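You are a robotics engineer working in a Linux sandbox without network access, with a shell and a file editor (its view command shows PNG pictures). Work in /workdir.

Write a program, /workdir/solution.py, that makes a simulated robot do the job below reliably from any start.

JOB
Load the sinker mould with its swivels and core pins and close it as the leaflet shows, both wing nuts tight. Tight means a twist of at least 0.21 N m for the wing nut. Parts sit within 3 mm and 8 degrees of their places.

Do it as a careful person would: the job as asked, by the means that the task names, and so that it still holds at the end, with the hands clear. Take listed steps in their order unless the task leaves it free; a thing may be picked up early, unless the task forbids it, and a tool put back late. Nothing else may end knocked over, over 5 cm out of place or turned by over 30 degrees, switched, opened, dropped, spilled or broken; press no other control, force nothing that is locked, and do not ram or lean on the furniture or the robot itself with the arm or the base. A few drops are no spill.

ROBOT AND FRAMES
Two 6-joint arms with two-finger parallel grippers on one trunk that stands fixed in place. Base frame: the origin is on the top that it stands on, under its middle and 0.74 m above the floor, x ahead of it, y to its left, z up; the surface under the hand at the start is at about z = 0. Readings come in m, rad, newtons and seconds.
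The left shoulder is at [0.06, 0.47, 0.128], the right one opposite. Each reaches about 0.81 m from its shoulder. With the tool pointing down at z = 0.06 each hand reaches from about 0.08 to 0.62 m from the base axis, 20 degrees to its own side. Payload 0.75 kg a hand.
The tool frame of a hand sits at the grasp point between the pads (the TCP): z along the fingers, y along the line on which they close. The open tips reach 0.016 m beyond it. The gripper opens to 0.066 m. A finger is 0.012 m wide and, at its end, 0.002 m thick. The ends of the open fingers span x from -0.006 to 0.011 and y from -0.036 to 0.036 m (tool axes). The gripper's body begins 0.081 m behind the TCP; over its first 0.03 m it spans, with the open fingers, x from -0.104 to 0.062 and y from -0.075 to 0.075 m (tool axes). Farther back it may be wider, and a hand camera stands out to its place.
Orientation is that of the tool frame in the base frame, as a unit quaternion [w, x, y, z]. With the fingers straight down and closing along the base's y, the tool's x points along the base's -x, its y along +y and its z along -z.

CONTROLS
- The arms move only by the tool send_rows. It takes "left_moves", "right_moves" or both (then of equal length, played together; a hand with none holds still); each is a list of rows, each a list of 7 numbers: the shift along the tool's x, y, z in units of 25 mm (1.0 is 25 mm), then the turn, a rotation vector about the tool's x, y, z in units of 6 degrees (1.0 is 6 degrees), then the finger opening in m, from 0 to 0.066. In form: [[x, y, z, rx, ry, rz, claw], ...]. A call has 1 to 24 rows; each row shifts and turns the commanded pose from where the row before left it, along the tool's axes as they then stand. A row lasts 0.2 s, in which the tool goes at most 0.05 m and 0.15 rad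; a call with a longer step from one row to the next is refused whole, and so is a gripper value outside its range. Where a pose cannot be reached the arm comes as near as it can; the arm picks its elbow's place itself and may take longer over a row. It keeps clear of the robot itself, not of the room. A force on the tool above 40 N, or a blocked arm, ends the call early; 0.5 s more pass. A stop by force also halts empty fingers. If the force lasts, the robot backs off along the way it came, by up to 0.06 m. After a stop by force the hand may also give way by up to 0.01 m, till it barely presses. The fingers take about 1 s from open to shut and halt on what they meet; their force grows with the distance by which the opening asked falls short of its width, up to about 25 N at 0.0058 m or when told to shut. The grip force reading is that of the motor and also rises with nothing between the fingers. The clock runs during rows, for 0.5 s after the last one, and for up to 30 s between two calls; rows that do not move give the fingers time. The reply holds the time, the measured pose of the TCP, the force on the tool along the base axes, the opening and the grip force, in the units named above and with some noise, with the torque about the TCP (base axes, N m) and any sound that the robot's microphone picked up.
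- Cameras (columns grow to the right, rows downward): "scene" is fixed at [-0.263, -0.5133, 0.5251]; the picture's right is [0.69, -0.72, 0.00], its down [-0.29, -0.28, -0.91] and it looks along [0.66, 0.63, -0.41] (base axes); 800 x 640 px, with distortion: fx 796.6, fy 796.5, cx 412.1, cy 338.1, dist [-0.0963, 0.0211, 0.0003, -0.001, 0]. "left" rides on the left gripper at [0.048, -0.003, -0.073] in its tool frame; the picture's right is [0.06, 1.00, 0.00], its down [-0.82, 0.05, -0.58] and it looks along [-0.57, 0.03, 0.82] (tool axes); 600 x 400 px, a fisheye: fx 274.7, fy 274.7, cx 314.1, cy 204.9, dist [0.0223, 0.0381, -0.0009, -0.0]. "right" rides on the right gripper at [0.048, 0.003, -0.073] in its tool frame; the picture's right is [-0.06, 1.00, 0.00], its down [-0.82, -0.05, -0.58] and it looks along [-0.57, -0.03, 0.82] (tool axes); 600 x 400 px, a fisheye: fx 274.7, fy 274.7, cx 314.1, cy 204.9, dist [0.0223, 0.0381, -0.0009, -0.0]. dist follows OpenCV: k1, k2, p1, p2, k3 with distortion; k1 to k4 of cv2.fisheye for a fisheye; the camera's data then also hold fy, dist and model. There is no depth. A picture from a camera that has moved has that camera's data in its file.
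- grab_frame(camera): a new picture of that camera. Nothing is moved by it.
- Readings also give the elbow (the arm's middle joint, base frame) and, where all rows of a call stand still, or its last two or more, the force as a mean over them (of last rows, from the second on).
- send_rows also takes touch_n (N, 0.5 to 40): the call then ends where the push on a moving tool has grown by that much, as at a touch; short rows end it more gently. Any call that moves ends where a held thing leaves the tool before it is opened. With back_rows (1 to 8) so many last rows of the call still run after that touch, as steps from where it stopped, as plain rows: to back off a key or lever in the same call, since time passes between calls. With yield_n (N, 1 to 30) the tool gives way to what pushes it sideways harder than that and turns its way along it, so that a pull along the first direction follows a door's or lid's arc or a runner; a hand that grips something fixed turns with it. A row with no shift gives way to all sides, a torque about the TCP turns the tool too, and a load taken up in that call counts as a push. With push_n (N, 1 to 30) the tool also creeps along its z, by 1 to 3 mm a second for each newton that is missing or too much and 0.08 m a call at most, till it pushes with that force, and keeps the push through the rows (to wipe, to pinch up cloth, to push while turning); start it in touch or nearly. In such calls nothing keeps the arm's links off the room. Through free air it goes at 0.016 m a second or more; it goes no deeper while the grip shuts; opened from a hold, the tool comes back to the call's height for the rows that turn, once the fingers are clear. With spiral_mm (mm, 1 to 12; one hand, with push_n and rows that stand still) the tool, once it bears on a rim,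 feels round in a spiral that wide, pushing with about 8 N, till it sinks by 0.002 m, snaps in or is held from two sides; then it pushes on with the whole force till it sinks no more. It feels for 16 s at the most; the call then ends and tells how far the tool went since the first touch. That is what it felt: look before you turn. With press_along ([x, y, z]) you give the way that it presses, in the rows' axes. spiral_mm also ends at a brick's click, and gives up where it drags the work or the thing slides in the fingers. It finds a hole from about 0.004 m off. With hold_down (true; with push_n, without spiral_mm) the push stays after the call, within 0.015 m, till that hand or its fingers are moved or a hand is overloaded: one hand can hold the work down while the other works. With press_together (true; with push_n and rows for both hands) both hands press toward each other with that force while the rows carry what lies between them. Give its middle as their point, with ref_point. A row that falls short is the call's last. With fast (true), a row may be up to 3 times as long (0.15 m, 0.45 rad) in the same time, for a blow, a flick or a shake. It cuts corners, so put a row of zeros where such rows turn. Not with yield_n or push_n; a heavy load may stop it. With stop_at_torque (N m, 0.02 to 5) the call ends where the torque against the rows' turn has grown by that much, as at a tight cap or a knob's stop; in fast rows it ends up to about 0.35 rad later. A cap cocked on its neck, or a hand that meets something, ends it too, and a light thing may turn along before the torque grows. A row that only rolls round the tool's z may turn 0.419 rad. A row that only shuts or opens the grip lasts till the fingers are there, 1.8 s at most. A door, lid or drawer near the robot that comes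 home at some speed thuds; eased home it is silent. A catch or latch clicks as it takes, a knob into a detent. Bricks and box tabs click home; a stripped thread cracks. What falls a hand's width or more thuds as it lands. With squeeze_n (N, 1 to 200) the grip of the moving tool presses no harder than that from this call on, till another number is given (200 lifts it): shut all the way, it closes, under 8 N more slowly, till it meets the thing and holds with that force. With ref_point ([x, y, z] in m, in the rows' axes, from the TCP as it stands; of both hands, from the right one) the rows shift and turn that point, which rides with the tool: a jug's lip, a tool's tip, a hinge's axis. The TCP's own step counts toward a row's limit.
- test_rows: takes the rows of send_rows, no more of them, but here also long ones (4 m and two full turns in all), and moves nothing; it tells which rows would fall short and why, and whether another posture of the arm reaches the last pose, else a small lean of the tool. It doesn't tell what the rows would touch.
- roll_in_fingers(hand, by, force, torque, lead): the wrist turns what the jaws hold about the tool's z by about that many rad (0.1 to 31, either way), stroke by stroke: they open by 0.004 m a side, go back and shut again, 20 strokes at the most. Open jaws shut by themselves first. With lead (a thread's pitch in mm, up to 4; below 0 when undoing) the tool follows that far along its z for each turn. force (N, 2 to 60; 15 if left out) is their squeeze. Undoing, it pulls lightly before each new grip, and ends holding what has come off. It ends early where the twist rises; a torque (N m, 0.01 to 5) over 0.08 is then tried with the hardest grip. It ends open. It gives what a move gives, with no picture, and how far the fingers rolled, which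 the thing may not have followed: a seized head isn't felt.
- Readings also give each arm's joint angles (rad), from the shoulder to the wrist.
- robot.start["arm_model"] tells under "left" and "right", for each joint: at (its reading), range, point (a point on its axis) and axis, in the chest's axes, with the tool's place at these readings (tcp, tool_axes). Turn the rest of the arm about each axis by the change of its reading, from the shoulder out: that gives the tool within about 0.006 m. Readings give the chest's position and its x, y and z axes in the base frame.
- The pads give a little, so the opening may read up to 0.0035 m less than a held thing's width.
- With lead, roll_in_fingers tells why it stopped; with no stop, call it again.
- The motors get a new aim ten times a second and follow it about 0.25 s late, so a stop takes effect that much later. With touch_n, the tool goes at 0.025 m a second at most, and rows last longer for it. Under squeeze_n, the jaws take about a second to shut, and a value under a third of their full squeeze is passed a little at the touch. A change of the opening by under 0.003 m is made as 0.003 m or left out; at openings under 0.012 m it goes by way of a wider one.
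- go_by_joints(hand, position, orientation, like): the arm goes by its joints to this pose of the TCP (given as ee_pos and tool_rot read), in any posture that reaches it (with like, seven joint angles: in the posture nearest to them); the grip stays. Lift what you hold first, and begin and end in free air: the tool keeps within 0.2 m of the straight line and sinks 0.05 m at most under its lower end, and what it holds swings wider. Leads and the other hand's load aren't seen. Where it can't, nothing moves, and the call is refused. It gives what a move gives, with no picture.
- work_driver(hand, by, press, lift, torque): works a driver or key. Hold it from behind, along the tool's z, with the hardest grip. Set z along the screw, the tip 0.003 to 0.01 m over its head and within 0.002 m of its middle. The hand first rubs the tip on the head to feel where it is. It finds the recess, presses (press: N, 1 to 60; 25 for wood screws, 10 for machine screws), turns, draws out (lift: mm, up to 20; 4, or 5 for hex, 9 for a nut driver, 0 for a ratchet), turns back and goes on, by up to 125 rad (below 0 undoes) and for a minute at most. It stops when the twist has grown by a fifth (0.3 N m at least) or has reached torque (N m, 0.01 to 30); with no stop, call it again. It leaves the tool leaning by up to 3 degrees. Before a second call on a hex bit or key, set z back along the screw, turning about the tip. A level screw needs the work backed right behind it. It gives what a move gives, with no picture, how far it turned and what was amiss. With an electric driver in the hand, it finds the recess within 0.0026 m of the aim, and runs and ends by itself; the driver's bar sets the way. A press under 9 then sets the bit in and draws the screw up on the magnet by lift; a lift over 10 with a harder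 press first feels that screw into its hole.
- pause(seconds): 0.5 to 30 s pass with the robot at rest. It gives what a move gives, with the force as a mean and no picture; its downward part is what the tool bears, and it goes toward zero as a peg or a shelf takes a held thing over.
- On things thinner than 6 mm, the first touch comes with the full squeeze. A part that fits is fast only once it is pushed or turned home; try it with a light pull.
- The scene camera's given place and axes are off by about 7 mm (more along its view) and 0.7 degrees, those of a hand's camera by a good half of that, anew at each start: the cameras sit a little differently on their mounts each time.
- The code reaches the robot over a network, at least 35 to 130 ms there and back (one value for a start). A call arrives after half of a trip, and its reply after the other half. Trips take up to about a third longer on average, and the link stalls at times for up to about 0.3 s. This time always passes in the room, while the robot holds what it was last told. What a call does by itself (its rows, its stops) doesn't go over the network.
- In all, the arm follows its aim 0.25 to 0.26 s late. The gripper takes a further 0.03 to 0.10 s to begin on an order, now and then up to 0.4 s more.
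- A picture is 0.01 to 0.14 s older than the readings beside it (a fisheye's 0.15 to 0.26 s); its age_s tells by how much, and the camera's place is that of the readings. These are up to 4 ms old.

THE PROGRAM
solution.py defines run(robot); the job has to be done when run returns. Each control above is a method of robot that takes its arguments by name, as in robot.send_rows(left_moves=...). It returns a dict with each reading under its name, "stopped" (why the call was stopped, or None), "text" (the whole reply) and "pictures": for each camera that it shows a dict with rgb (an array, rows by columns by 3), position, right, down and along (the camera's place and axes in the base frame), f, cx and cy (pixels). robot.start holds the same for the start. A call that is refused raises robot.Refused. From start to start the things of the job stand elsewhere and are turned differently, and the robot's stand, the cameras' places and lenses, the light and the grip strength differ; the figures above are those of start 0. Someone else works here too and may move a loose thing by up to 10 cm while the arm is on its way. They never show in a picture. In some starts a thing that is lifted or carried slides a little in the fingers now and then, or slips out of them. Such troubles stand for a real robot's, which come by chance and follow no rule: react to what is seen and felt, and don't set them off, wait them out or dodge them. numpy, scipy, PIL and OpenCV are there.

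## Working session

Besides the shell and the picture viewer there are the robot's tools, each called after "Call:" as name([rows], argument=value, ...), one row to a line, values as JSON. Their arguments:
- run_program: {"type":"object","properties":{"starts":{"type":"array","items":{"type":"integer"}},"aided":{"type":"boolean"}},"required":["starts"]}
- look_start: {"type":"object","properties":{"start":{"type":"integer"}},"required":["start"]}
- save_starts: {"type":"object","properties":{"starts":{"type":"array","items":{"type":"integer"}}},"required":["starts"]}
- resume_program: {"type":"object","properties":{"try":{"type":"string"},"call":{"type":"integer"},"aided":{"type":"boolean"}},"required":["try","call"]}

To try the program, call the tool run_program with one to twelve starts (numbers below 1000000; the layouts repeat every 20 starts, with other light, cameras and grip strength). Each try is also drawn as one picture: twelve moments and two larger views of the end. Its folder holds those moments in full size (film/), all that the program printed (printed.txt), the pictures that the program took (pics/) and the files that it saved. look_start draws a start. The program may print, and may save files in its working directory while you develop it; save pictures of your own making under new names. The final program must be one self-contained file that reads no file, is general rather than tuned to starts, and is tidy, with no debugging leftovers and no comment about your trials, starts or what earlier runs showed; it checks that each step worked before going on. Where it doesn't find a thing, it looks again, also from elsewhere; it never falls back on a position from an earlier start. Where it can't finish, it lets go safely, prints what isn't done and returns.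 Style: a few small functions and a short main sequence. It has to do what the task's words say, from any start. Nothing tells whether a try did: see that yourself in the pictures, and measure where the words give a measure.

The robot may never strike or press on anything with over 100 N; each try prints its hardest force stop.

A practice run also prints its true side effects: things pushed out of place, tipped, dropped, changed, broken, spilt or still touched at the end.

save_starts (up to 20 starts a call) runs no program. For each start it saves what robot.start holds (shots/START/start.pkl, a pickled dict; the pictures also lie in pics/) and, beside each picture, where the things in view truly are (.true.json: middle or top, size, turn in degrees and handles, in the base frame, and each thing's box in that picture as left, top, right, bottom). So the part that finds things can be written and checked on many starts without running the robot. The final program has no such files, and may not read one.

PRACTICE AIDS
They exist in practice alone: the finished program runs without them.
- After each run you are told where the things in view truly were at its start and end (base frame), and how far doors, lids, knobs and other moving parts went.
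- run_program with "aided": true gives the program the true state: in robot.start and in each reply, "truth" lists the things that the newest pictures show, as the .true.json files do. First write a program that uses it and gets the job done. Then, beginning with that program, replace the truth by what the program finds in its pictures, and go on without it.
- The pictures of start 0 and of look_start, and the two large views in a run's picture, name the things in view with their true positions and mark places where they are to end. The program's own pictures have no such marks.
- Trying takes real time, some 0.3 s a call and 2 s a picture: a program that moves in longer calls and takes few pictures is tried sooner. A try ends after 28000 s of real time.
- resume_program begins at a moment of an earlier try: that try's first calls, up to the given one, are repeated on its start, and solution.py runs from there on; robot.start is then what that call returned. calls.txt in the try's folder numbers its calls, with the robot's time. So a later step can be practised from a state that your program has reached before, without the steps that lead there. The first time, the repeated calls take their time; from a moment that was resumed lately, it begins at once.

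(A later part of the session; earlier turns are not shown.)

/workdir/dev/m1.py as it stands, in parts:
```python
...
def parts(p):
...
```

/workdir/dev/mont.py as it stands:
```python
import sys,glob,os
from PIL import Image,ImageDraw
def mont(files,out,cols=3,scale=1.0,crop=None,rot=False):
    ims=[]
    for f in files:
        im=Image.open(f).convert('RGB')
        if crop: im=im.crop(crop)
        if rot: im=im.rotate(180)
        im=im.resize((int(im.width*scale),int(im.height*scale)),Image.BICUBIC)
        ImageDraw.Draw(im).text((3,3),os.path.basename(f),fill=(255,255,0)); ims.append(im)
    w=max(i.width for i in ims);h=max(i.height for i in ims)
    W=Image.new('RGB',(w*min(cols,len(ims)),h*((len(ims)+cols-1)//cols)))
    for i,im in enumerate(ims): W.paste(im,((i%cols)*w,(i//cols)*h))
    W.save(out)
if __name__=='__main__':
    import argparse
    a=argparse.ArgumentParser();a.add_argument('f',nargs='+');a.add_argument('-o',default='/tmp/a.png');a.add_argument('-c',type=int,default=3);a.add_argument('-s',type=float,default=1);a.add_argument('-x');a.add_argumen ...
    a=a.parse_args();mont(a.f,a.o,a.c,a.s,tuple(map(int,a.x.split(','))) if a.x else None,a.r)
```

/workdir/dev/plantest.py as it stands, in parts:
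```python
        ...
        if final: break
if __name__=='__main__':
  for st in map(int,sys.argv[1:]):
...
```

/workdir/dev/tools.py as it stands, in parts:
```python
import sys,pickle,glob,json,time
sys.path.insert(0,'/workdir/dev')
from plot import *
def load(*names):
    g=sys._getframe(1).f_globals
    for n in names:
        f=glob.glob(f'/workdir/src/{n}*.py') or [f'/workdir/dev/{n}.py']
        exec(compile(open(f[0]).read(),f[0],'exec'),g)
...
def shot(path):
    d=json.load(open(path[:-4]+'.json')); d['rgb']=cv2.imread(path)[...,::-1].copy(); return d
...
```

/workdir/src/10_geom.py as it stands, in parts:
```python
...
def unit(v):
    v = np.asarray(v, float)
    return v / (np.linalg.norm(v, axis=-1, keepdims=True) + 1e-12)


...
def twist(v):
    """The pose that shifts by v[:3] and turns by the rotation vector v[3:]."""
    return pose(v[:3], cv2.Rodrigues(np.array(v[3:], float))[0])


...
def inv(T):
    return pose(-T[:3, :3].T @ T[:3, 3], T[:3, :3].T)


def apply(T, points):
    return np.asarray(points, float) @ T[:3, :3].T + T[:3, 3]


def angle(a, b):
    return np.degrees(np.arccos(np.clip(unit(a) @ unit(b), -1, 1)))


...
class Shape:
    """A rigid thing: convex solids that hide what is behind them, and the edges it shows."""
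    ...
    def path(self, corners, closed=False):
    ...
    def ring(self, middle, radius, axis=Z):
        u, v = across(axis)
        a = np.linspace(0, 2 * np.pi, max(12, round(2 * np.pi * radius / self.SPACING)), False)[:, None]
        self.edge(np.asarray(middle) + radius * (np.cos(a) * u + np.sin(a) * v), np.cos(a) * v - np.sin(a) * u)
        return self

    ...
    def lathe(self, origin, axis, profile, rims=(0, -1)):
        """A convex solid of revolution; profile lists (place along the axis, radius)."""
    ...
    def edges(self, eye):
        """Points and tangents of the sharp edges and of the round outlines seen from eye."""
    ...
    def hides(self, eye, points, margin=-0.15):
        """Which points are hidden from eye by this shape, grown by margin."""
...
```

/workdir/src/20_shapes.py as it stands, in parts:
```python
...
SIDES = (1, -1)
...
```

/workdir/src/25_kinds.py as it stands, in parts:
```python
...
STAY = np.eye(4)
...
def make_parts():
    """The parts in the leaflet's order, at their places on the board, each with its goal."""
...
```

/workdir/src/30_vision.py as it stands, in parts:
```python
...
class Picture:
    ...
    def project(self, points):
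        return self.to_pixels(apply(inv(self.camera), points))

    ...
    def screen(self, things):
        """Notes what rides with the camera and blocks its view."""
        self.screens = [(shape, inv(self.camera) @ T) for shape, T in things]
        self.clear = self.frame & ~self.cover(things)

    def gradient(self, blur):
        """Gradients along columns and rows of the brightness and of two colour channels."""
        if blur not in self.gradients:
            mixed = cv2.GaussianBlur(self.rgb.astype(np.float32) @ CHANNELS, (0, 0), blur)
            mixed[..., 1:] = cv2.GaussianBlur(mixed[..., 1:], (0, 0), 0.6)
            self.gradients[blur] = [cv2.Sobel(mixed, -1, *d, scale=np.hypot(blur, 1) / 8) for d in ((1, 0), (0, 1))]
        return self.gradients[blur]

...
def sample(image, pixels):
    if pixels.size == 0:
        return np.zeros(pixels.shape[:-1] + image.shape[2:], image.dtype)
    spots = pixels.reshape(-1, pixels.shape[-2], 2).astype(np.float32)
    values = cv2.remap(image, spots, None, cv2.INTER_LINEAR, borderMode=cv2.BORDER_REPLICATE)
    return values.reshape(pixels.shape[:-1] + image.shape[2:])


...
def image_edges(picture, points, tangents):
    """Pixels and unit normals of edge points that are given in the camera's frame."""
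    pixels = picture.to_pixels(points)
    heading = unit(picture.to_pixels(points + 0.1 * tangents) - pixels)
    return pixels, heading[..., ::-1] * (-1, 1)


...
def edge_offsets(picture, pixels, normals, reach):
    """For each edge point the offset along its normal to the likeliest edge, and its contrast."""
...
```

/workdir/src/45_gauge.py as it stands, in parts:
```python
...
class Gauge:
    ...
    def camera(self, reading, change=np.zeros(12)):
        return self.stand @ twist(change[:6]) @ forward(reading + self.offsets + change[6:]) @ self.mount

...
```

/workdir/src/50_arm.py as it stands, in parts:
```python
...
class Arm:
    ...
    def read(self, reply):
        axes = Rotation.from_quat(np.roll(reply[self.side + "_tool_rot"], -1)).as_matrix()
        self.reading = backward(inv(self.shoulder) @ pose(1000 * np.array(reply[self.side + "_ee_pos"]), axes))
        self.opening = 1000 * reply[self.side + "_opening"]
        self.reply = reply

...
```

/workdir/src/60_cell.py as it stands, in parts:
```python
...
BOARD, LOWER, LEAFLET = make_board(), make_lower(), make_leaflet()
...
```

```bash
cd /workdir && sed -n 1,140p runs/020_start8/log.txt | cut -c1-170
```

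```text
   2     grip (14,) -> 13.4 force 0.1
   5     grip (36,) -> 35.5 force 0.1
   8     grip (66.0,) -> 65.5 force 0.0
  10 bearings left 0.80 [-356.82 -9.97 -0.22 | -0.0 0.0 0.2] [-0.86 2.03 -5.81 | 0.2 0.1 -0.1]
  12     grip (14,) -> 14.2 force 0.1
  15     grip (36,) -> 36.1 force 0.0
  18     grip (66.0,) -> 66.0 force 0.1
  20 bearings right 0.82 [-358.34 -6.30 -0.36 | 0.0 0.0 -0.1] [-0.75 3.04 -6.12 | 0.1 -0.1 0.5]
  23 look left share 0.78 tip [-23.08  97.58 136.94] open 65.5 F [  7.4 -10.9   2. ]
  25 look left share 0.91 tip [101.16  96.57 143.79] open 65.5 F [-13.7  11.2  -5.7]
  28 look right share 0.85 tip [ -25.01 -105.69  142.3 ] open 66.0 F [-6.5 -8.8 -2.1]
  30 look right share 0.94 tip [102.86 -93.05 145.36] open 66.0 F [-11.2  -9.1  -3.9]
  32 look right share 0.81 tip [ -19.51 -229.99  136.45] open 66.0 F [7.6 6.6 0.8]
  34 look right share 0.95 tip [ 100.61 -228.4   145.16] open 66.0 F [-10.5  -6.2  -4.5]
  36 look right share 0.85 tip [ -19.81 -345.42  139.4 ] open 66.0 F [6.4 4.  1.3]
  38 look right share 0.95 tip [ 101.95 -350.08  140.56] open 66.0 F [-9.2 -2.3 -3.3]
  38 === plan dowel 4.17 left tilt 40 q [-0.6  0.7 -0.3  0.4  1.7 -2.5]
  38 === plan dowel 1.21 left tilt 0 q [-0.4  0.3  0.1  0.   1.1  0.1]
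  41     grip (17.0,) -> 16.9 force 0.0
  42 look left share 0.88 tip [102.1  327.02  90.29] open 16.9 F [-7.8  2.5  0.1]
  42   scan [-1.00 0.00 0.00 | 0.0 0.0 0.0]
  42   refit part 0.70 d [0.55 -0.34 0.03 | -0.2 2.0 0.0] at [84.55 289.66 34.53 | -0.8 1.9 -30.0]
  43     glide z 77.5 miss [ 0.36 -0.21  2.26] rot [ 0.  -0.6 -0.3] Fz 4.3 
  44     glide z 60.5 miss [-1.53  0.52  1.13] rot [ 0.4 -0.1 -0.3] Fz 1.9 
  45 look left share 0.83 tip [ 83.57 290.41  61.7 ] open 16.9 F [-1.2  0.4  1.9]
  45   scan [-1.00 0.00 0.00 | 0.0 0.0 0.0]
  45   refit part 0.52 d [0.40 0.43 0.08 | -0.2 -0.1 0.0] at [83.96 290.09 34.61 | -0.9 1.8 -30.0]
  50     sink z 46.6 miss [ 0.61  0.23 -0.61] rot [0.1 0.2 0.1] Fz 2.7 True
  52     sink z 42.9 miss [ 0.75  0.19 -0.06] rot [-0.1  0.   0.1] Fz 3.3 True
  53     grip (0,) -> 6.7 force 33.4
  54     glide z 72.7 miss [-0.51  0.46 -1.32] rot [ 0.   0.1 -0.1] Fz -4.8 
  55 look left share 0.83 tip [ 84.2  290.81  70.96] open 6.7 F [-1.3 -0.3 -4.8]
  55   scan [-2.00 0.00 -0.00 | 0.0 -4.1 0.0]
  55   refit part 0.68 d [0.25 0.00 0.35 | 1.6 1.3 0.1] at [85.21 289.74 62.44 | -3.2 -0.4 -30.2]
  55   = dest [-75.    0.   31.3] False tilt 3 q [-1.1  0.7 -0.4  0.   1.4 -0.1]
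  57 look left share 0.79 tip [-71.93   1.92  74.34] open 6.7 F [ 0.7 -1.7  4.1]
  57   scan [0.00 -0.00 -0.00 | 0.0 -4.1 -0.0]
  57   refit part 0.53 d [-0.04 0.09 0.12 | -1.1 2.6 -0.1] at [-70.90 0.58 65.74 | -0.7 -2.9 -60.0]
  57   refit lower 0.80 d [-0.08 0.05 -0.03 | -0.0 -0.1 -0.0]
  58     glide z 49.9 miss [0.06 1.1  2.06] rot [-0.  -0.2  0.1] Fz -1.2 
  59 look left share 0.79 tip [-75.5    2.57  51.36] open 6.7 F [-6.  12.7 -1.2]
  59   scan [-1.00 0.00 2.00 | 0.0 -4.1 0.0]
  59   refit part 0.44 d [-0.15 0.07 0.01 | -1.0 1.5 -0.1] at [-73.81 0.52 40.65 | -0.3 -3.1 -59.9]
  59   refit lower 0.78 d [-0.08 -0.08 0.00 | 0.0 -0.0 0.0]
  62     sink z 32.8 miss [ 1.41  0.88 -0.69] rot [-2.  -2.5  0.1] Fz 1.0 True
  63     glide z 52.6 miss [-0.41 -0.5   1.04] rot [-0.2 -0.2  0. ] Fz -2.2 
  64     sink z 32.8 miss [ 0.48 -2.6   9.49] rot [-0.9 -0.3  0. ] Fz 2.6 False
  65     glide z 52.6 miss [-0.56  0.07 -1.15] rot [-0.2 -0.1  0.1] Fz -0.6 
  67     sink z 32.8 miss [ 0.14 -1.2   7.61] rot [-0.6 -0.2  0. ] Fz 0.8 False
  68     glide z 52.6 miss [-0.25 -0.32  0.35] rot [-0.2 -0.1  0.1] Fz -2.1 
  73     sink z 32.8 miss [-0.27 -0.15 -0.2 ] rot [-0.6 -0.2 -0.4] Fz 1.4 True
  74     sink z 31.6 miss [-0.16 -0.02 -0.92] rot [-0.8 -0.3 -0.4] Fz 0.2 True
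  74     sink z 32.3 miss [-0.16 -0.02 -1.62] rot [-0.8 -0.3 -0.4] Fz 0.2 True
  75     grip (15.0,) -> 14.6 force 0.0
  76     glide z 66.5 miss [-0.16  0.33  0.27] rot [0.2 0.  0.1] Fz -4.9 
  77 look left share 0.78 tip [-76.93   1.97  65.97] open 14.6 F [-0.3 -0.1 -4.9]
  78     glide z 95.8 miss [0.02 0.47 1.14] rot [-0.2 -0.   0.1] Fz -3.7 
  79 look left share 0.79 tip [-39.16  17.52  97.1 ] open 14.6 F [-6.   9.  -3.7]
  79   scan [-3.00 3.00 0.00 | 0.0 0.0 0.0]
  79   refit part 0.68 d [0.38 -0.15 0.14 | -0.5 0.4 -0.0] at [-77.62 2.85 31.44 | -0.6 0.1 -60.0]
  79 === plan dowel 0.24 right tilt 1 q [ 1.1  0.7 -0.5  0.   1.4  0.1]
  79 === plan dowel 0.24 right tilt 1 q [ 1.1  0.7 -0.5  0.   1.4  0.1]
  82     grip (17.0,) -> 16.7 force 0.1
  83 look right share 0.84 tip [-38.77 -18.95  89.54] open 16.7 F [ -7.3 -12.4  -1.9]
  83   refit part 0.64 d [-0.22 0.47 0.16 | 0.6 -1.8 0.0] at [-77.85 3.31 31.61 | -0.7 -1.4 60.0]
  84     glide z 74.6 miss [ 0.17 -0.4   0.58] rot [-0.1  0.  -0. ] Fz -0.2 
  85     glide z 57.6 miss [ 0.22 -0.75  0.69] rot [-0.2 -0.1 -0. ] Fz 4.2 
  86 look right share 0.84 tip [-78.22   2.38  58.34] open 16.7 F [0.4 0.9 4.2]
  86   refit part 0.56 d [0.05 0.01 0.22 | 1.0 -0.4 0.0] at [-77.80 3.32 31.83 | -0.0 -2.3 60.0]
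  92     sink z 43.8 miss [-0.35 -0.51 -1.54] rot [-1.6  0.6  0.1] Fz 0.5 True
  93     sink z 40.1 miss [0.47 1.04 0.41] rot [-1.3  0.5 -0. ] Fz 2.1 True
  94     grip (0,) -> 6.5 force 33.1
  95     glide z 69.4 miss [ 0.77 -0.32  0.08] rot [ 0.1 -0.2 -0. ] Fz -4.3 
  96 look right share 0.87 tip [-76.76   4.13  68.82] open 6.5 F [-0.7 -0.9 -4.3]
  96   scan [1.00 0.00 0.00 | -0.0 0.0 -0.0]
  96   refit part 0.48 d [-0.21 -0.04 -0.08 | 0.3 -0.4 0.0] at [-77.42 2.52 61.30 | -0.1 -2.9 59.9]
  96   = dest [ 67.  -98.   37.7] True tilt 1 q [ 0.8  0.7 -0.5  0.   1.4  0.8]
  98 look right share 0.86 tip [ 70.26 -95.64  97.04] open 6.5 F [1.3 1.2 3.2]
  98   scan [-1.00 0.00 1.00 | 0.0 4.1 0.0]
  98   refit part 0.72 d [-0.28 0.00 0.00 | 0.3 2.5 -0.0] at [68.74 -95.57 88.76 | 0.8 5.6 0.6]
  98   refit lower 0.93 d [-0.19 0.12 -0.42 | 0.1 0.0 -0.1]
  99     glide z 69.3 miss [ 1.08 -0.33 -0.55] rot [0.3 0.2 0.2] Fz -0.4 
 100 look right share 0.83 tip [ 68.92 -98.54  68.28] open 6.5 F [11.1 11.2 -0.4]
 100   scan [-1.00 0.00 1.00 | -0.0 -4.1 -0.0]
 100   refit part 0.62 d [0.25 0.02 0.30 | -0.0 2.8 0.0] at [69.19 -98.49 58.60 | 0.3 -1.1 -0.1]
 100   refit lower 0.76 d [-0.36 0.02 -0.32 | 0.2 -0.1 -0.1]
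 104     sink z 52.5 miss [-0.49 -0.56  0.3 ] rot [ 0.2 -1.2  0.1] Fz -0.2 True
 105     glide z 71.2 miss [-1.38  0.66 -0.03] rot [-0.  -0.4  0.1] Fz -1.7 
 109     sink z 52.5 miss [ 0.62 -0.56  0.49] rot [ 0.3 -0.1 -0.3] Fz 3.0 True
 110     glide z 71.2 miss [ 0.1  -1.44 -1.56] rot [-0.1  0.2 -0.3] Fz -3.9 
 112     sink z 52.5 miss [1.89 0.93 8.27] rot [ 0.4 -0.4 -0.2] Fz -0.3 False
 113     glide z 71.2 miss [ 0.22 -0.82 -0.38] rot [-0.   0.1 -0.1] Fz -0.4 
 119     sink z 52.5 miss [-0.27 -0.88 -1.41] rot [ 0.3 -0.1 -0. ] Fz 0.7 True
 122     sink z 45.0 miss [1.01 0.55 4.54] rot [ 0.8 -0.6  0.1] Fz 2.0 False
 123     glide z 70.7 miss [ 0.02 -0.2   0.11] rot [ 0.1  0.1 -0. ] Fz -3.7 
 124 look right share 0.80 tip [ 66.62 -98.12  69.96] open 6.5 F [-4.7 -6.6 -3.7]
 124   refit part 0.67 d [0.08 0.03 0.18 | -0.7 2.6 0.1] at [66.19 -97.92 60.10 | 1.0 2.6 -0.2]
 124   refit lower 0.81 d [-0.13 0.04 -0.37 | 0.1 0.2 -0.1]
 126     sink z 52.4 miss [1.36 2.22 7.3 ] rot [ 1.4  1.8 -0. ] Fz 1.4 False
 127     glide z 71.3 miss [ 0.5  -0.28  0.47] rot [ 0.2  0.1 -0.1] Fz 0.1 
 131     sink z 52.4 miss [0.39 0.47 4.45] rot [ 0.7 -0.1  0. ] Fz 0.5 False
 136     sink z 44.9 miss [0.05 0.7  3.42] rot [ 1.  -0.5  0.1] Fz 3.0 False
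 137     glide z 70.8 miss [-0.39 -0.49 -0.32] rot [ 0.2  0.1 -0.1] Fz -3.2 
 138 look right share 0.84 tip [ 66.56 -98.4   70.07] open 6.5 F [-5.6 -7.2 -3.2]
 138   refit part 0.61 d [0.01 0.01 0.06 | 0.1 1.8 -0.0] at [66.22 -98.31 60.15 | 0.3 2.1 -0.2]
 138   refit lower 0.80 d [-0.12 0.04 -0.32 | 0.1 0.1 -0.1]
 140     sink z 52.5 miss [1.02 1.99 8.01] rot [ 0.6  1.5 -0. ] Fz 0.6 False
 141     glide z 71.4 miss [ 0.51 -0.47  0.34] rot [ 0.4  0.4 -0.2] Fz 0.1 
 144     sink z 52.5 miss [-0.91 -0.7   5.42] rot [-0.  0.  0.] Fz -1.4 False
 145     glide z 71.4 miss [-0.94 -1.2  -1.56] rot [-0.1  0.1  0. ] Fz -2.1 
 147     sink z 52.5 miss [0.72 0.93 8.18] rot [ 0.3 -0.3  0.2] Fz -1.9 False
 148     glide z 71.4 miss [ 0.44  0.46 -0.5 ] rot [ 0.2 -0.2  0.2] Fz -1.2 
 153     sink z 52.5 miss [-0.71 -0.48  0.1 ] rot [ 0.5 -0.2 -0.1] Fz 1.6 True
 155     sink z 45.0 miss [0.64 1.27 7.47] rot [ 0.9 -0.6 -0. ] Fz 2.9 False
 156     glide z 70.9 miss [-1.14 -1.6  -2.96] rot [-0.1  0.1 -0.3] Fz -3.6 
 157 look right share 0.83 tip [ 65.79 -99.55  68.2 ] open 6.5 F [-3.9 -5.2 -3.6]
 157   scan [0.00 0.00 0.00 | -0.0 -4.1 -0.0]
 157   refit part 0.66 d [-0.07 -0.03 0.03 | 0.4 2.7 -0.0] at [66.08 -99.61 58.25 | -0.4 -1.1 -0.4]
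 157   refit lower 0.85 d [-0.21 0.03 -0.27 | 0.1 0.0 -0.1]
 159     sink z 52.5 miss [1.92 1.62 9.57] rot [ 0.2 -1.7  0. ] Fz 1.1 False
 160     glide z 71.5 miss [-0.7   0.09  0.47] rot [ 0.  -0.2 -0.1] Fz 0.0 
 164     sink z 52.5 miss [ 0.07  0.56 -0.43] rot [ 0.5 -0.2  0.2] Fz 1.6 True
 168     sink z 45.0 miss [-0.28 -0.46  0.47] rot [ 0.6 -0.4  0.1] Fz 3.0 True
 170     sink z 38.4 miss [0.22 0.02 4.35] rot [ 0.8 -0.6 -0.3] Fz 8.1 False
 171     grip (15.0,) -> 14.5 force 0.0
 172     glide z 77.7 miss [-0.1  -1.11 -1.48] rot [-0.2  0.2 -0.2] Fz -5.5 
 173 look right share 0.82 tip [ 66.54 -99.45  76.48] open 14.5 F [ 0.   0.8 -5.5]
 174     glide z 106.7 miss [0.58 1.29 1.08] rot [-0.1 -0.  -0.2] Fz 0.7 
 175 look right share 0.87 tip [  61.41 -137.17  107.39] open 14.5 F [8.6 8.6 0.7]
 175   scan [-1.00 1.00 -6.00 | 0.0 0.0 0.0]
 175   refit part 0.41 d [0.24 -0.44 -0.04 | -0.2 0.4 0.0] at [66.24 -97.44 38.46 | -0.2 0.4 0.0]
 175 DONE 0 dowel [-0.76 0.56 0.76 | -0.2 0.4 0.0]
 175 === plan dowel 0.12 left tilt 5 q [-0.3  0.3  0.1 -0.   1.2 -0.1]
 175 === plan dowel 0.12 left tilt 5 q [-0.3  0.3  0.1 -0.   1.2 -0.1]
 178     grip (17.0,) -> 17.8 force 0.0
 179 look left share 0.85 tip [ 75.49 292.88  92.13] open 17.8 F [-2.9  1.9 -0.4]
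 179   scan [-0.00 -1.00 0.00 | 0.0 0.0 0.0]
 179   refit part 0.51 d [-0.42 0.08 0.12 | -0.2 -0.2 -0.0] at [84.58 329.08 34.62 | -0.1 -0.2 -15.0]
 180     glide z 77.6 miss [-0.13  0.26 -0.55] rot [-0.  -0.3  0.1] Fz 2.0 
 181     glide z 60.6 miss [ 0.24 -0.12  2.01] rot [ 0.  -0.   0.1] Fz 2.6 
```

View /workdir/runs/020_start8/film.png

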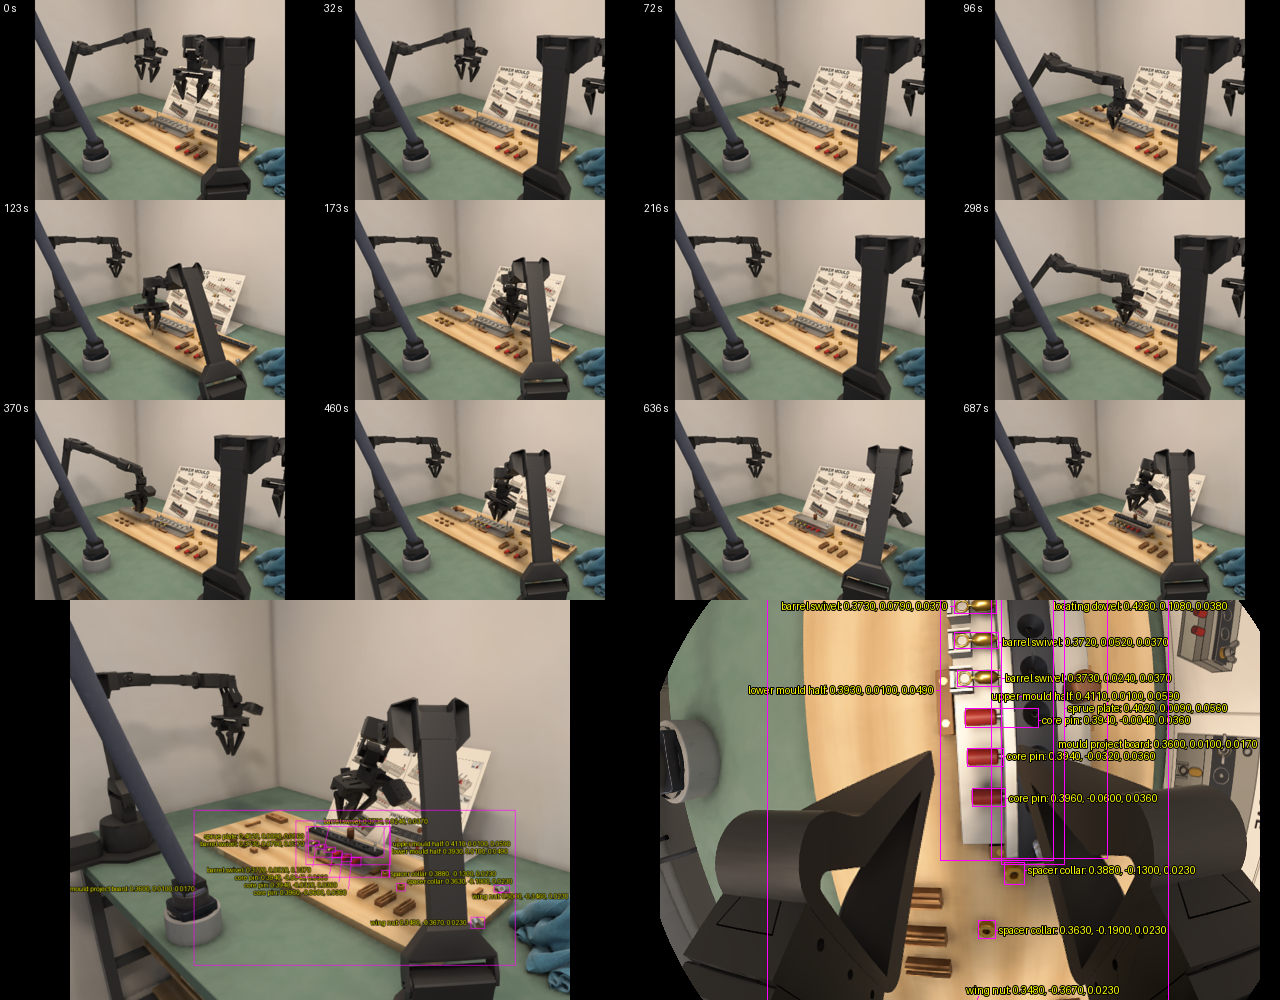

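```bash
cd /workdir && grep -n "plan core pin" runs/020_start8/log.txt | head -2; awk '$1>=350 && $1<=398' runs/020_start8/log.txt | grep -v "refit lower" | cut -c1-150; ls runs/020_start8/o03[5-9]*.jpg | tr '\n' ' '
```

```text
284: 348 === plan core pin 0.33 right tilt 0 q [1.  0.2 0.4 0.  1.  1. ]
285: 348 === plan core pin 0.33 right tilt 0 q [1.  0.2 0.4 0.  1.  1. ]
 352     grip (21.0,) -> 20.5 force 0.1
 353 look right share 0.80 tip [ -92.9  -125.04   85.03] open 20.5 F [1.2 1.1 2.7]
 353   refit part 0.59 d [-0.38 -0.41 -0.31 | -0.0 -2.4 0.4] at [-98.58 -165.41 30.99 | -0.0 -2.4 0.4]
 354     glide z 66.1 miss [-2.21  1.    0.95] rot [ 0.1  0.4 -0. ] Fz -0.4 
 355     glide z 49.1 miss [-2.26  0.66  0.77] rot [-0.   0.4  0.1] Fz 3.1 
 356 look right share 0.62 tip [ -98.46 -164.68   49.78] open 20.5 F [-0.4  2.2  3.1]
 356   refit part 0.66 d [-0.06 0.07 -0.02 | 0.0 -1.7 -0.8] at [-98.65 -165.33 30.96 | 0.0 -4.1 -0.4]
 361     sink z 35.1 miss [ 0.49 -0.72 -0.63] rot [ 0.1  1.8 -0.4] Fz 3.2 True
 363     sink z 31.4 miss [ 1.   -0.44 -0.33] rot [ 0.2  1.8 -0.3] Fz 4.0 True
 364     grip (0,) -> 10.6 force 32.9
 365     glide z 61.1 miss [-0.58 -1.19 -1.71] rot [-0.1 -0.1  0. ] Fz -5.1 
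 366 look right share 0.73 tip [ -96.55 -166.18   58.84] open 10.6 F [-1.2 -0.3 -5.1]
 366   scan [-1.00 0.00 1.00 | 0.0 5.2 -0.0]
 366   refit part 0.66 d [-0.02 -0.04 -0.61 | -0.0 -0.7 0.0] at [-98.43 -166.21 58.63 | -0.1 0.3 -0.3]
 366   = dest [  8.8 -14.   37.5] True tilt 11 q [ 1.   0.7 -0.4  0.1  1.1  0.9]
 368 look right share 0.72 tip [  7.55 -15.33  71.64] open 10.6 F [ -9.1 -11.   -0.9]
 368   refit part 0.61 d [0.09 -0.01 -0.48 | -0.0 0.3 -0.1] at [5.55 -15.42 71.88 | 10.3 -0.1 0.2]
 369     glide z 49.7 miss [-1.07  0.39  1.61] rot [-0.1  0.1  0.3] Fz 3.6 
 370 look right share 0.67 tip [ 10.63 -12.18  52.  ] open 10.6 F [0.  0.2 3.6]
 370   refit part 0.60 d [0.16 -0.04 -0.38 | 0.0 0.2 0.1] at [8.45 -12.37 52.61 | 10.1 0.1 -0.0]
 374     sink z 41.5 miss [-0.46 -0.74 -0.79] rot [-0.2  0.2 -0. ] Fz 1.8 True
 375     glide z 49.9 miss [1.14 1.43 1.38] rot [ 0.3 -0.1  0.1] Fz -3.1 
 376     sink z 41.5 miss [1.6  2.21 9.65] rot [ 0.8 -0.3 -0. ] Fz -0.6 False
 377     glide z 49.9 miss [ 0.35 -0.95 -0.71] rot [-0.  -0.1  0.1] Fz -1.8 
 379     sink z 41.5 miss [1.62 1.35 8.94] rot [ 0.6 -0.5  0.1] Fz 0.6 False
 380     glide z 49.9 miss [ 0.78  0.17 -0.23] rot [ 0.1 -0.2  0.1] Fz -1.6 
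 385     sink z 41.5 miss [0.9  0.16 0.43] rot [ 0.8 -0.6 -0.1] Fz 0.8 True
 390     sink z 37.8 miss [-1.2  -0.4   0.43] rot [ 0.7 -0.5  0.2] Fz 0.8 True
 390     sink z 38.5 miss [-1.2  -0.4  -0.27] rot [ 0.7 -0.5  0.2] Fz 0.8 True
 391     grip (19.0,) -> 18.6 force 0.1
 392     glide z 62.4 miss [-0.97 -0.82 -0.26] rot [0.1 0.1 0.2] Fz -4.9 
 393 look right share 0.73 tip [  8.   -15.73  61.33] open 18.6 F [ 0.  -0.8 -4.9]
 394     glide z 84.1 miss [ 0.26 -0.37  1.05] rot [-0.2 -0.2 -0. ] Fz 0.5 
 395 look right share 0.76 tip [  5.91 -62.42  85.41] open 18.6 F [ 7.7 10.8  0.5]
 395   scan [-3.00 0.00 -0.00 | 0.0 0.0 0.0]
 395   refit part 0.68 d [0.25 0.00 -1.94 | 0.0 -3.5 -0.4] at [6.05 -14.00 36.81 | 10.0 -3.5 -0.1]
 395 DONE 5 core pin [-2.75 0.00 -0.69 | 0.0 -3.5 -0.4]
 395 === plan core pin 0.09 right tilt 0 q [0.9 0.1 0.5 0.  0.9 0.9]
 395 === plan core pin 0.09 right tilt 0 q [0.9 0.1 0.5 0.  0.9 0.9]
 397     grip (21.0,) -> 21.6 force 0.1
 398 look right share 0.73 tip [ -93.55 -172.96   76.12] open 21.6 F [-1.4 -1.6 -0.2]
 398   refit part 0.68 d [-0.21 0.02 0.08 | 0.0 -2.8 1.3] at [-98.41 -209.98 31.38 | 0.0 -2.8 1.3]
runs/020_start8/o0353.jpg runs/020_start8/o0356.jpg runs/020_start8/o0366.jpg runs/020_start8/o0368.jpg runs/020_start8/o0370.jpg runs/020_start8/o0393.jpg runs/020_start8/o0395.jpg runs/020_start8/o0398.jpg 
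```

```bash
cd /workdir && python3 dev/mont.py runs/020_start8/o0353.jpg runs/020_start8/o0356.jpg runs/020_start8/o0366.jpg runs/020_start8/o0370.jpg runs/020_start8/o0393.jpg runs/020_start8/o0395.jpg -x 430,0,870,480 -c 3 -s 1.15; ls runs/020_start8/pics | head -8; ls runs/020_start8/pics | wc -l
```

```text
000_left.json
000_left.png
000_right.json
000_right.png
000_scene.json
000_scene.png
004_left.json
004_left.png
196
```

View /tmp/a.png

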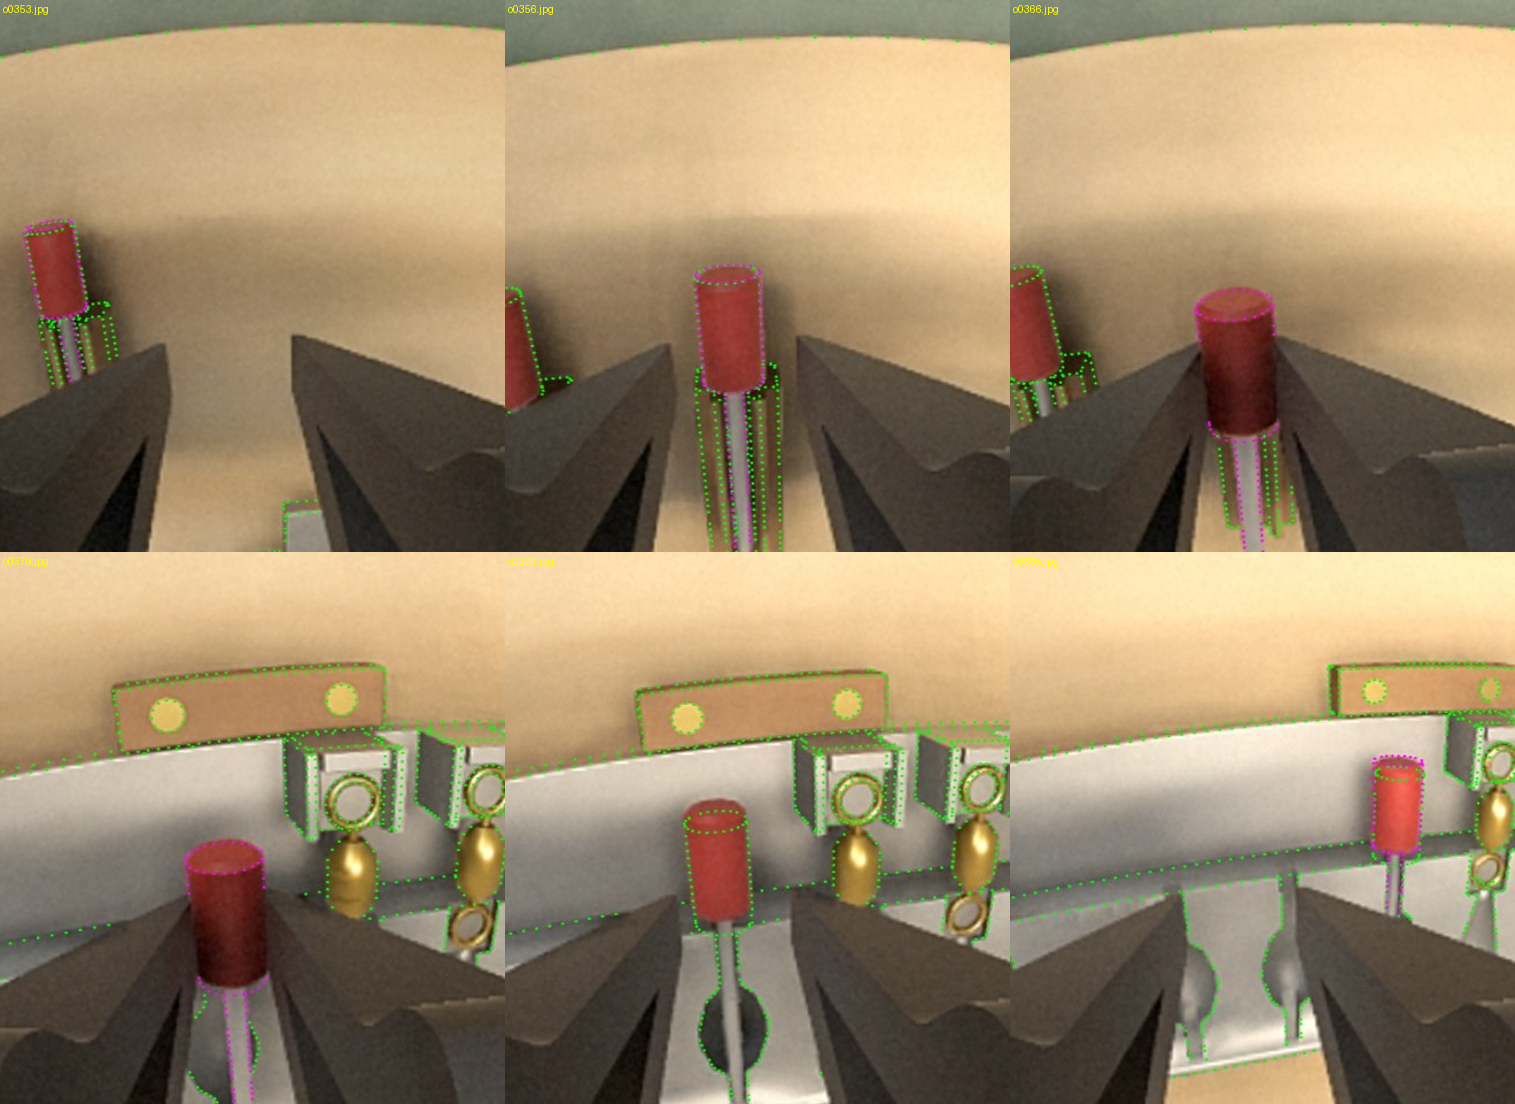

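```bash
cd /workdir && cat >> dev/tools.py <<'EOF'
def runviews(g,d,lo=0,hi=10**9):
    V=[]
    for f in sorted(glob.glob(d+'/v*.pkl')):
        n=int(f[-8:-4])
        if not lo<=n<=hi: continue
        v=pickle.load(open(f,'rb')); v['n']=n; v['file']='%s/pics/%03d_%s.png'%(d,n,v['side']); V.append(v)
    return V
def picture(g,v):
    p=g['Picture'](shot(v['file'])); p.camera=v['camera']; p.tool=v['tool']; p.fingers=g['fingers_at'](v['tool'],v['opening']); p.screen(p.fingers); return p
EOF
cat > dev/calib.py <<'EOF'
import sys; sys.path.insert(0,'/workdir/dev')
from tools import *
load('10','20','25','30','35','40','45','50','55','60','65','70')
def pin(p): return Shape(X).lathe((0,0,0),X,[(-p[0],p[1]),(p[0],p[1])]).lathe((0,0,0),X,[(p[0],p[2]),(p[3],p[2])],rims=(-1,))
def dowel(p): return Shape(Z).lathe((0,0,0),Z,[(-p[0],p[2]),(-p[3],p[1]),(p[3],p[1]),(p[0],p[2])],rims=(1,2))
def swivel(p):
    s=Shape().lathe((0,0,0),X,[(-p[0],p[1]),(-p[2],p[3]),(p[2],p[3]),(p[0],p[1])],rims=())
    for side in SIDES: s.ring((p[4]*side,0,0),p[5]).ring((p[4]*side,0,0),p[6])
    return s
K={'pin':(pin,[10.9,5.9,1.9,65],[5,6,7]),'dowel':(dowel,[13.3,4,3.3,12.5],[0,1]),'swivel':(swivel,[8.1,2,4.5,4.7,15,5.3,3.7],[2,3,4])}
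def vis(pic,shape,T,others):
    eye=pic.camera[:3,3]; p,t=shape.edges(apply(inv(T),eye)); P=apply(T,p); t=t@T[:3,:3].T
    keep=np.flatnonzero((sample(pic.frame,pic.project(P))>0)&(np.abs((unit(P-eye)*t).sum(1))<0.97))
    for s,U,gr in [(s,U,0.3) for s,U in others+pic.fingers]+[(shape,T,-0.15)]:
        keep=keep[~s.hides(apply(inv(U),eye),apply(inv(U),P[keep]),gr)]
    return keep,P[keep],t[keep]
def solve(make,p0,groups,fixdelta=False):
    p=np.array(p0,float); m=len(p); delta=0
    for it,reach in enumerate((3,2,1.5,1.5,1.5)):
        s=make(p); ds=[make(p+1e-3*e) for e in np.eye(m)]
        Hs=np.diag([1/.5**2]*m+[1e6 if fixdelta else 1.]); gs=np.r_[(p0-p)/.25,0]; keepg=[]
        for G in groups:
            T=G['T']; H=np.zeros((7+m,7+m)); g=np.zeros(7+m); H[:6,:6]=np.diag(1/np.r_[2,2,2,.1,.1,.1]**2)
            for pic,others in G['views']:
                keep,P,t=vis(pic,s,T,others)
                if len(P)<10: continue
                C=inv(pic.camera); px,nr=image_edges(pic,apply(C,P),t@C[:3,:3].T); off,st=edge_offsets(pic,px,nr,reach)
                gx,gy=(sample(a,px+off[:,None]*nr)[:,0] for a in pic.gradient(0.7)); sg=-np.tanh((gx*nr[:,0]+gy*nr[:,1])/sample(pic.light,px)/0.05)
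                off=off-delta*sg; w=st*np.clip(1-(off/1.2/reach)**2,0,1)**2
                cols=[((pic.project(apply(T@twist(1e-3*e)@inv(T),P))-px)*nr).sum(1)/1e-3 for e in np.eye(6)]
                for d in ds:
                    q=d.edges(apply(inv(T),pic.camera[:3,3]))[0]
                    cols.append(((pic.project(apply(T,q[keep]))-px)*nr).sum(1)/1e-3 if len(q)==len(s.edges(apply(inv(T),pic.camera[:3,3]))[0]) else 0*off)
                J=np.stack(cols+[sg],1); H+=(J.T*w)@J; g+=(J.T*w)@off
            A=np.linalg.inv(H[:6,:6]); Hs+=H[6:,6:]-H[6:,:6]@A@H[:6,6:]; gs+=g[6:]-H[6:,:6]@A@g[:6]; keepg.append((A,H,g))
        d=np.linalg.solve(Hs,gs); p+=d[:m]; delta+=d[m]
        for G,(A,H,g) in zip(groups,keepg): G['T']=G['T']@twist(A@(g[:6]-H[:6,6:]@d))
    return p,delta
if __name__=='__main__':
  for name in sys.argv[1:]:
    make,p0,idx=K[name]; parts=make_parts()
    for d in sorted(glob.glob('/workdir/runs/020_*')):
        V=runviews(globals(),d); groups=[]; cache={}
        for i in idx:
            vs=[]
            for v in V:
                if v['part']==i or v['poses'][i] is None: break
                if np.linalg.norm(v['camera'][:3,3]-v['poses'][i][:3,3])<175: vs.append(v)
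            if len(vs)<2: continue
            views=[(cache.setdefault(v['n'],picture(globals(),v)),[(BOARD,STAY)]+([(parts[v['part']].kind.shape,v['tool']@v['held'])] if v['part'] is not None else [])) for v in vs[-6:]]
            groups.append(dict(T=vs[-1]['poses'][i],views=views))
        p,delta=solve(make,np.array(p0),groups)
        print(name,d[-8:],p,'delta %.2f'%delta,*[np.r_[G['T'][[0,2],3],90-angle(G['T'][:3,0],Z)].round(1) for G in groups])
EOF
python3 dev/calib.py pin dowel swivel; python3 - <<'EOF'
import json,glob
for f in glob.glob('/workdir/shots/1/pics/*.true.json')[:3]:
    d=json.load(open(f)); d=d if isinstance(d,list) else d.get('things',d)
    seen=set()
    for t in d:
        if t['name'] not in seen: seen.add(t['name']); print(t['name'],t.get('size'),t.get('centre'))
    break
EOF
```

```text
locating dowel [0.008, 0.008, 0.027] [0.445, 0.34, 0.035]
barrel swivel [0.011, 0.041, 0.009] [0.275, 0.265, 0.03]
core pin [0.012, 0.012, 0.076] [0.289, -0.155, 0.031]
upper mould half [0.224, 0.058, 0.042] [0.37, 0.265, 0.047]
sprue plate [0.224, 0.026, 0.008] [0.455, -0.245, 0.03]
spacer collar [0.016, 0.015, 0.009] [0.391, -0.178, 0.023]
wing nut [0.031, 0.014, 0.017] [0.409, -0.347, 0.023]
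lower mould half [0.224, 0.092, 0.062] [0.393, 0.01, 0.049]
mould project board [0.76, 0.3, 0.034] [0.36, 0.01, 0.017]Traceback (most recent call last):
  File "/workdir/dev/calib.py", line 50, in <module>
    views=[(cache.setdefault(v['n'],picture(globals(),v)),[(BOARD,STAY)]+([(parts[v['part']].kind.shape,v['tool']@v['held'])] if v['part'] is not None else [])) for v in vs[-6:]]
                                    ~~~~~~~^^^^^^^^^^^^^
  File "/workdir/dev/tools.py", line 60, in picture
    p=g['Picture'](shot(v['file'])); p.camera=v['camera']; p.tool=v['tool']; p.fingers=g['fingers_at'](v['tool'],v['opening']); p.screen(p.fingers); return p
                   ~~~~^^^^^^^^^^^
  File "/workdir/dev/tools.py", line 11, in shot
    d=json.load(open(path[:-4]+'.json')); d['rgb']=cv2.imread(path)[...,::-1].copy(); return d
                ~~~~^^^^^^^^^^^^^^^^^^^
FileNotFoundError: [Errno 2] No such file or directory: '/workdir/runs/020_start0/pics/187_left.json'
```

```bash
cd /workdir && ls runs/020_start0/pics | grep png | tr '\n' ' ' | cut -c1-900; echo; ls runs/020_start0/v*.pkl | cut -c18-21 | tr '\n' ' '| cut -c1-600; sed -n 183,188p runs/020_start0/calls.txt | cut -c1-150
```

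```text
000_left.png 000_right.png 000_scene.png 004_left.png 008_left.png 011_left.png 016_right.png 019_right.png 023_right.png 027_left.png 029_left.png 033_right.png 036_right.png 038_right.png 040_right.png 043_right.png 048_left.png 052_left.png 063_left.png 066_left.png 068_left.png 088_left.png 106_left.png 151_left.png 176_left.png 199_left.png 214_left.png 238_left.png 254_left.png 257_left.png 261_left.png 264_left.png 275_left.png 277_left.png 279_left.png 294_left.png 296_left.png 299_left.png 302_left.png 313_left.png 315_left.png 317_left.png 342_left.png 345_left.png 348_left.png 351_left.png 362_left.png 364_left.png 366_left.png 377_left.png 379_left.png 382_left.png 385_left.png 396_left.png 399_left.png 401_left.png 411_left.png 413_left.png 417_left.png 420_left.png 430_left.png 432_left.png 434_left.png 468_left.png 470_left.png 474_left.png 477_left.png 490_left.png 492_le

0023 0025 0028 0030 0032 0034 0036 0040 0043 0053 0055 0057 0074 0089 0129 0152 0173 0187 0209 0224 0227 0230 0233 0243 0245 0247 0261 0263 0266 0269 0279 0281 0283 0306 0309 0312 0315 0325 0327 0329 0339 0341 0344 0347 0357 0360 0362 0371 0373 0377 0380 0389 0391 0393 0426 0428 0431 0434 0447 0449 0451 0477 0480 0484 0487 0498 0500 0502 0517 0519 0523 0526 0536 0538 0540 0560 0562 0563 0566 
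183 206.0 s send_rows
184 206.7 s send_rows
185 207.6 s send_rows
186 209.4 s send_rows
187 209.4 s grab_frame
188 210.4 s send_rows
```

```bash
cd /workdir && python3 - <<'EOF'
import re
s=open('dev/tools.py').read()
s=s.replace("""        v=pickle.load(open(f,'rb')); v['n']=n; v['file']='%s/pics/%03d_%s.png'%(d,n,v['side']); V.append(v)""","""        v=pickle.load(open(f,'rb')); v['n']=n; v['file']=F[n]; V.append(v)""")
s=s.replace("""    V=[]
    for f in sorted(glob.glob(d+'/v*.pkl')):""","""    V=[]; N=[int(f[-8:-4]) for f in sorted(glob.glob(d+'/v*.pkl'))]
    P=sorted([f for f in glob.glob(d+'/pics/*.png') if '/000_' not in f],key=lambda f:int(f.split('/')[-1].split('_')[0]))
    F=dict(zip(N[::-1],P[::-1]))
    for f in sorted(glob.glob(d+'/v*.pkl')):""")
open('dev/tools.py','w').write(s)
EOF
for s in 0 2 6 7 8 13; do echo $(ls runs/020_start$s/v*.pkl | wc -l) $(ls runs/020_start$s/pics/*.png | wc -l); done; python3 dev/calib.py pin dowel swivel
```

```text
79 88
80 89
88 97
84 93
89 98
47 56
pin 0_start0 [10.31  5.84  2.13 64.95] delta 0.23 [-98.6  30.5   2.6] [-98.4  30.3   2.6] [-99.   32.1  -3.6]
pin _start13 [10.9  5.9  1.9 65. ] delta 0.00
pin 0_start2 [10.48  5.84  1.38 64.98] delta 0.25 [-98.6  30.8   3.1] [-99.3  32.6   2.1] [-98.   30.9   1.2]
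pin 0_start6 [10.42  5.85  1.48 65.11] delta 0.30 [-98.4  30.7   0.9] [-99.1  32.3   1.6] [-97.8  30.6   1.2]
pin 0_start7 [10.58  5.85  1.4  65.07] delta 0.21 [-98.6  30.7   4.2] [-98.4  30.    3.2] [-98.2  30.4   0.9]
pin 0_start8 [10.63  5.82  1.36 65.  ] delta 0.28 [-98.7  31.    3.7] [-99.2  32.4   2.7] [-96.7  32.2   2.3]
dowel 0_start0 [13.34  3.87  3.37 12.46] delta -0.37 [85.  34.9  1.9] [85.  35.   1.6]
dowel _start13 [13.31  3.94  3.31 12.49] delta -0.18 [85.  34.8  0.9] [85.  34.8  0.3]
dowel 0_start2 [13.3   4.59  3.3  12.5 ] delta -1.56 [85.1 35.2  1.4] [85.1 35.   0.7]
dowel 0_start6 [13.3   4.57  3.3  12.52] delta -1.55 [84.8 36.7  3.1] [84.9 35.4  0.8]
dowel 0_start7 [13.3   4.52  3.3  12.49] delta -1.49 [84.9 35.4  0.9] [85.  34.7  0.2]
dowel 0_start8 [13.3   4.6   3.3  12.51] delta -1.57 [84.9 36.5  3. ] [85.  35.3  1. ]
swivel 0_start0 [ 8.18  2.1   4.59  4.79 15.26  5.37  3.7 ] delta 0.04 [-85.2  30.6   1.2] [-85.   30.3   1.5] [-85.1  30.4   1. ]
swivel _start13 [ 8.17  2.09  4.56  4.84 15.24  5.41  3.7 ] delta -0.05 [-85.1  30.3  -0.2] [-84.9  30.2   0.7] [-84.9  30.   -1.2]
swivel 0_start2 [ 8.13  2.03  4.68  4.79 15.21  5.36  3.7 ] delta 0.01 [-85.2  30.6   1.8] [-85.   30.3   1.3] [-85.   30.4   1.1]
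swivel 0_start6 [ 8.16  2.08  4.61  4.82 15.2   5.41  3.7 ] delta -0.03 [-85.   30.3   1. ] [-85.   30.4   1.3] [-85.   30.3   0.9]
swivel 0_start7 [ 8.15  2.06  4.6   4.83 15.07  5.26  3.7 ] delta -0.00 [-85.2  30.6   0.2] [-85.1  30.4  -0. ] [-85.   30.4   0.5]
swivel 0_start8 [ 8.12  2.02  4.63  4.76 15.21  5.37  3.7 ] delta 0.09 [-85.1  30.7   0.4] [-85.   30.5   0.9] [-85.   30.5   0.8]
```

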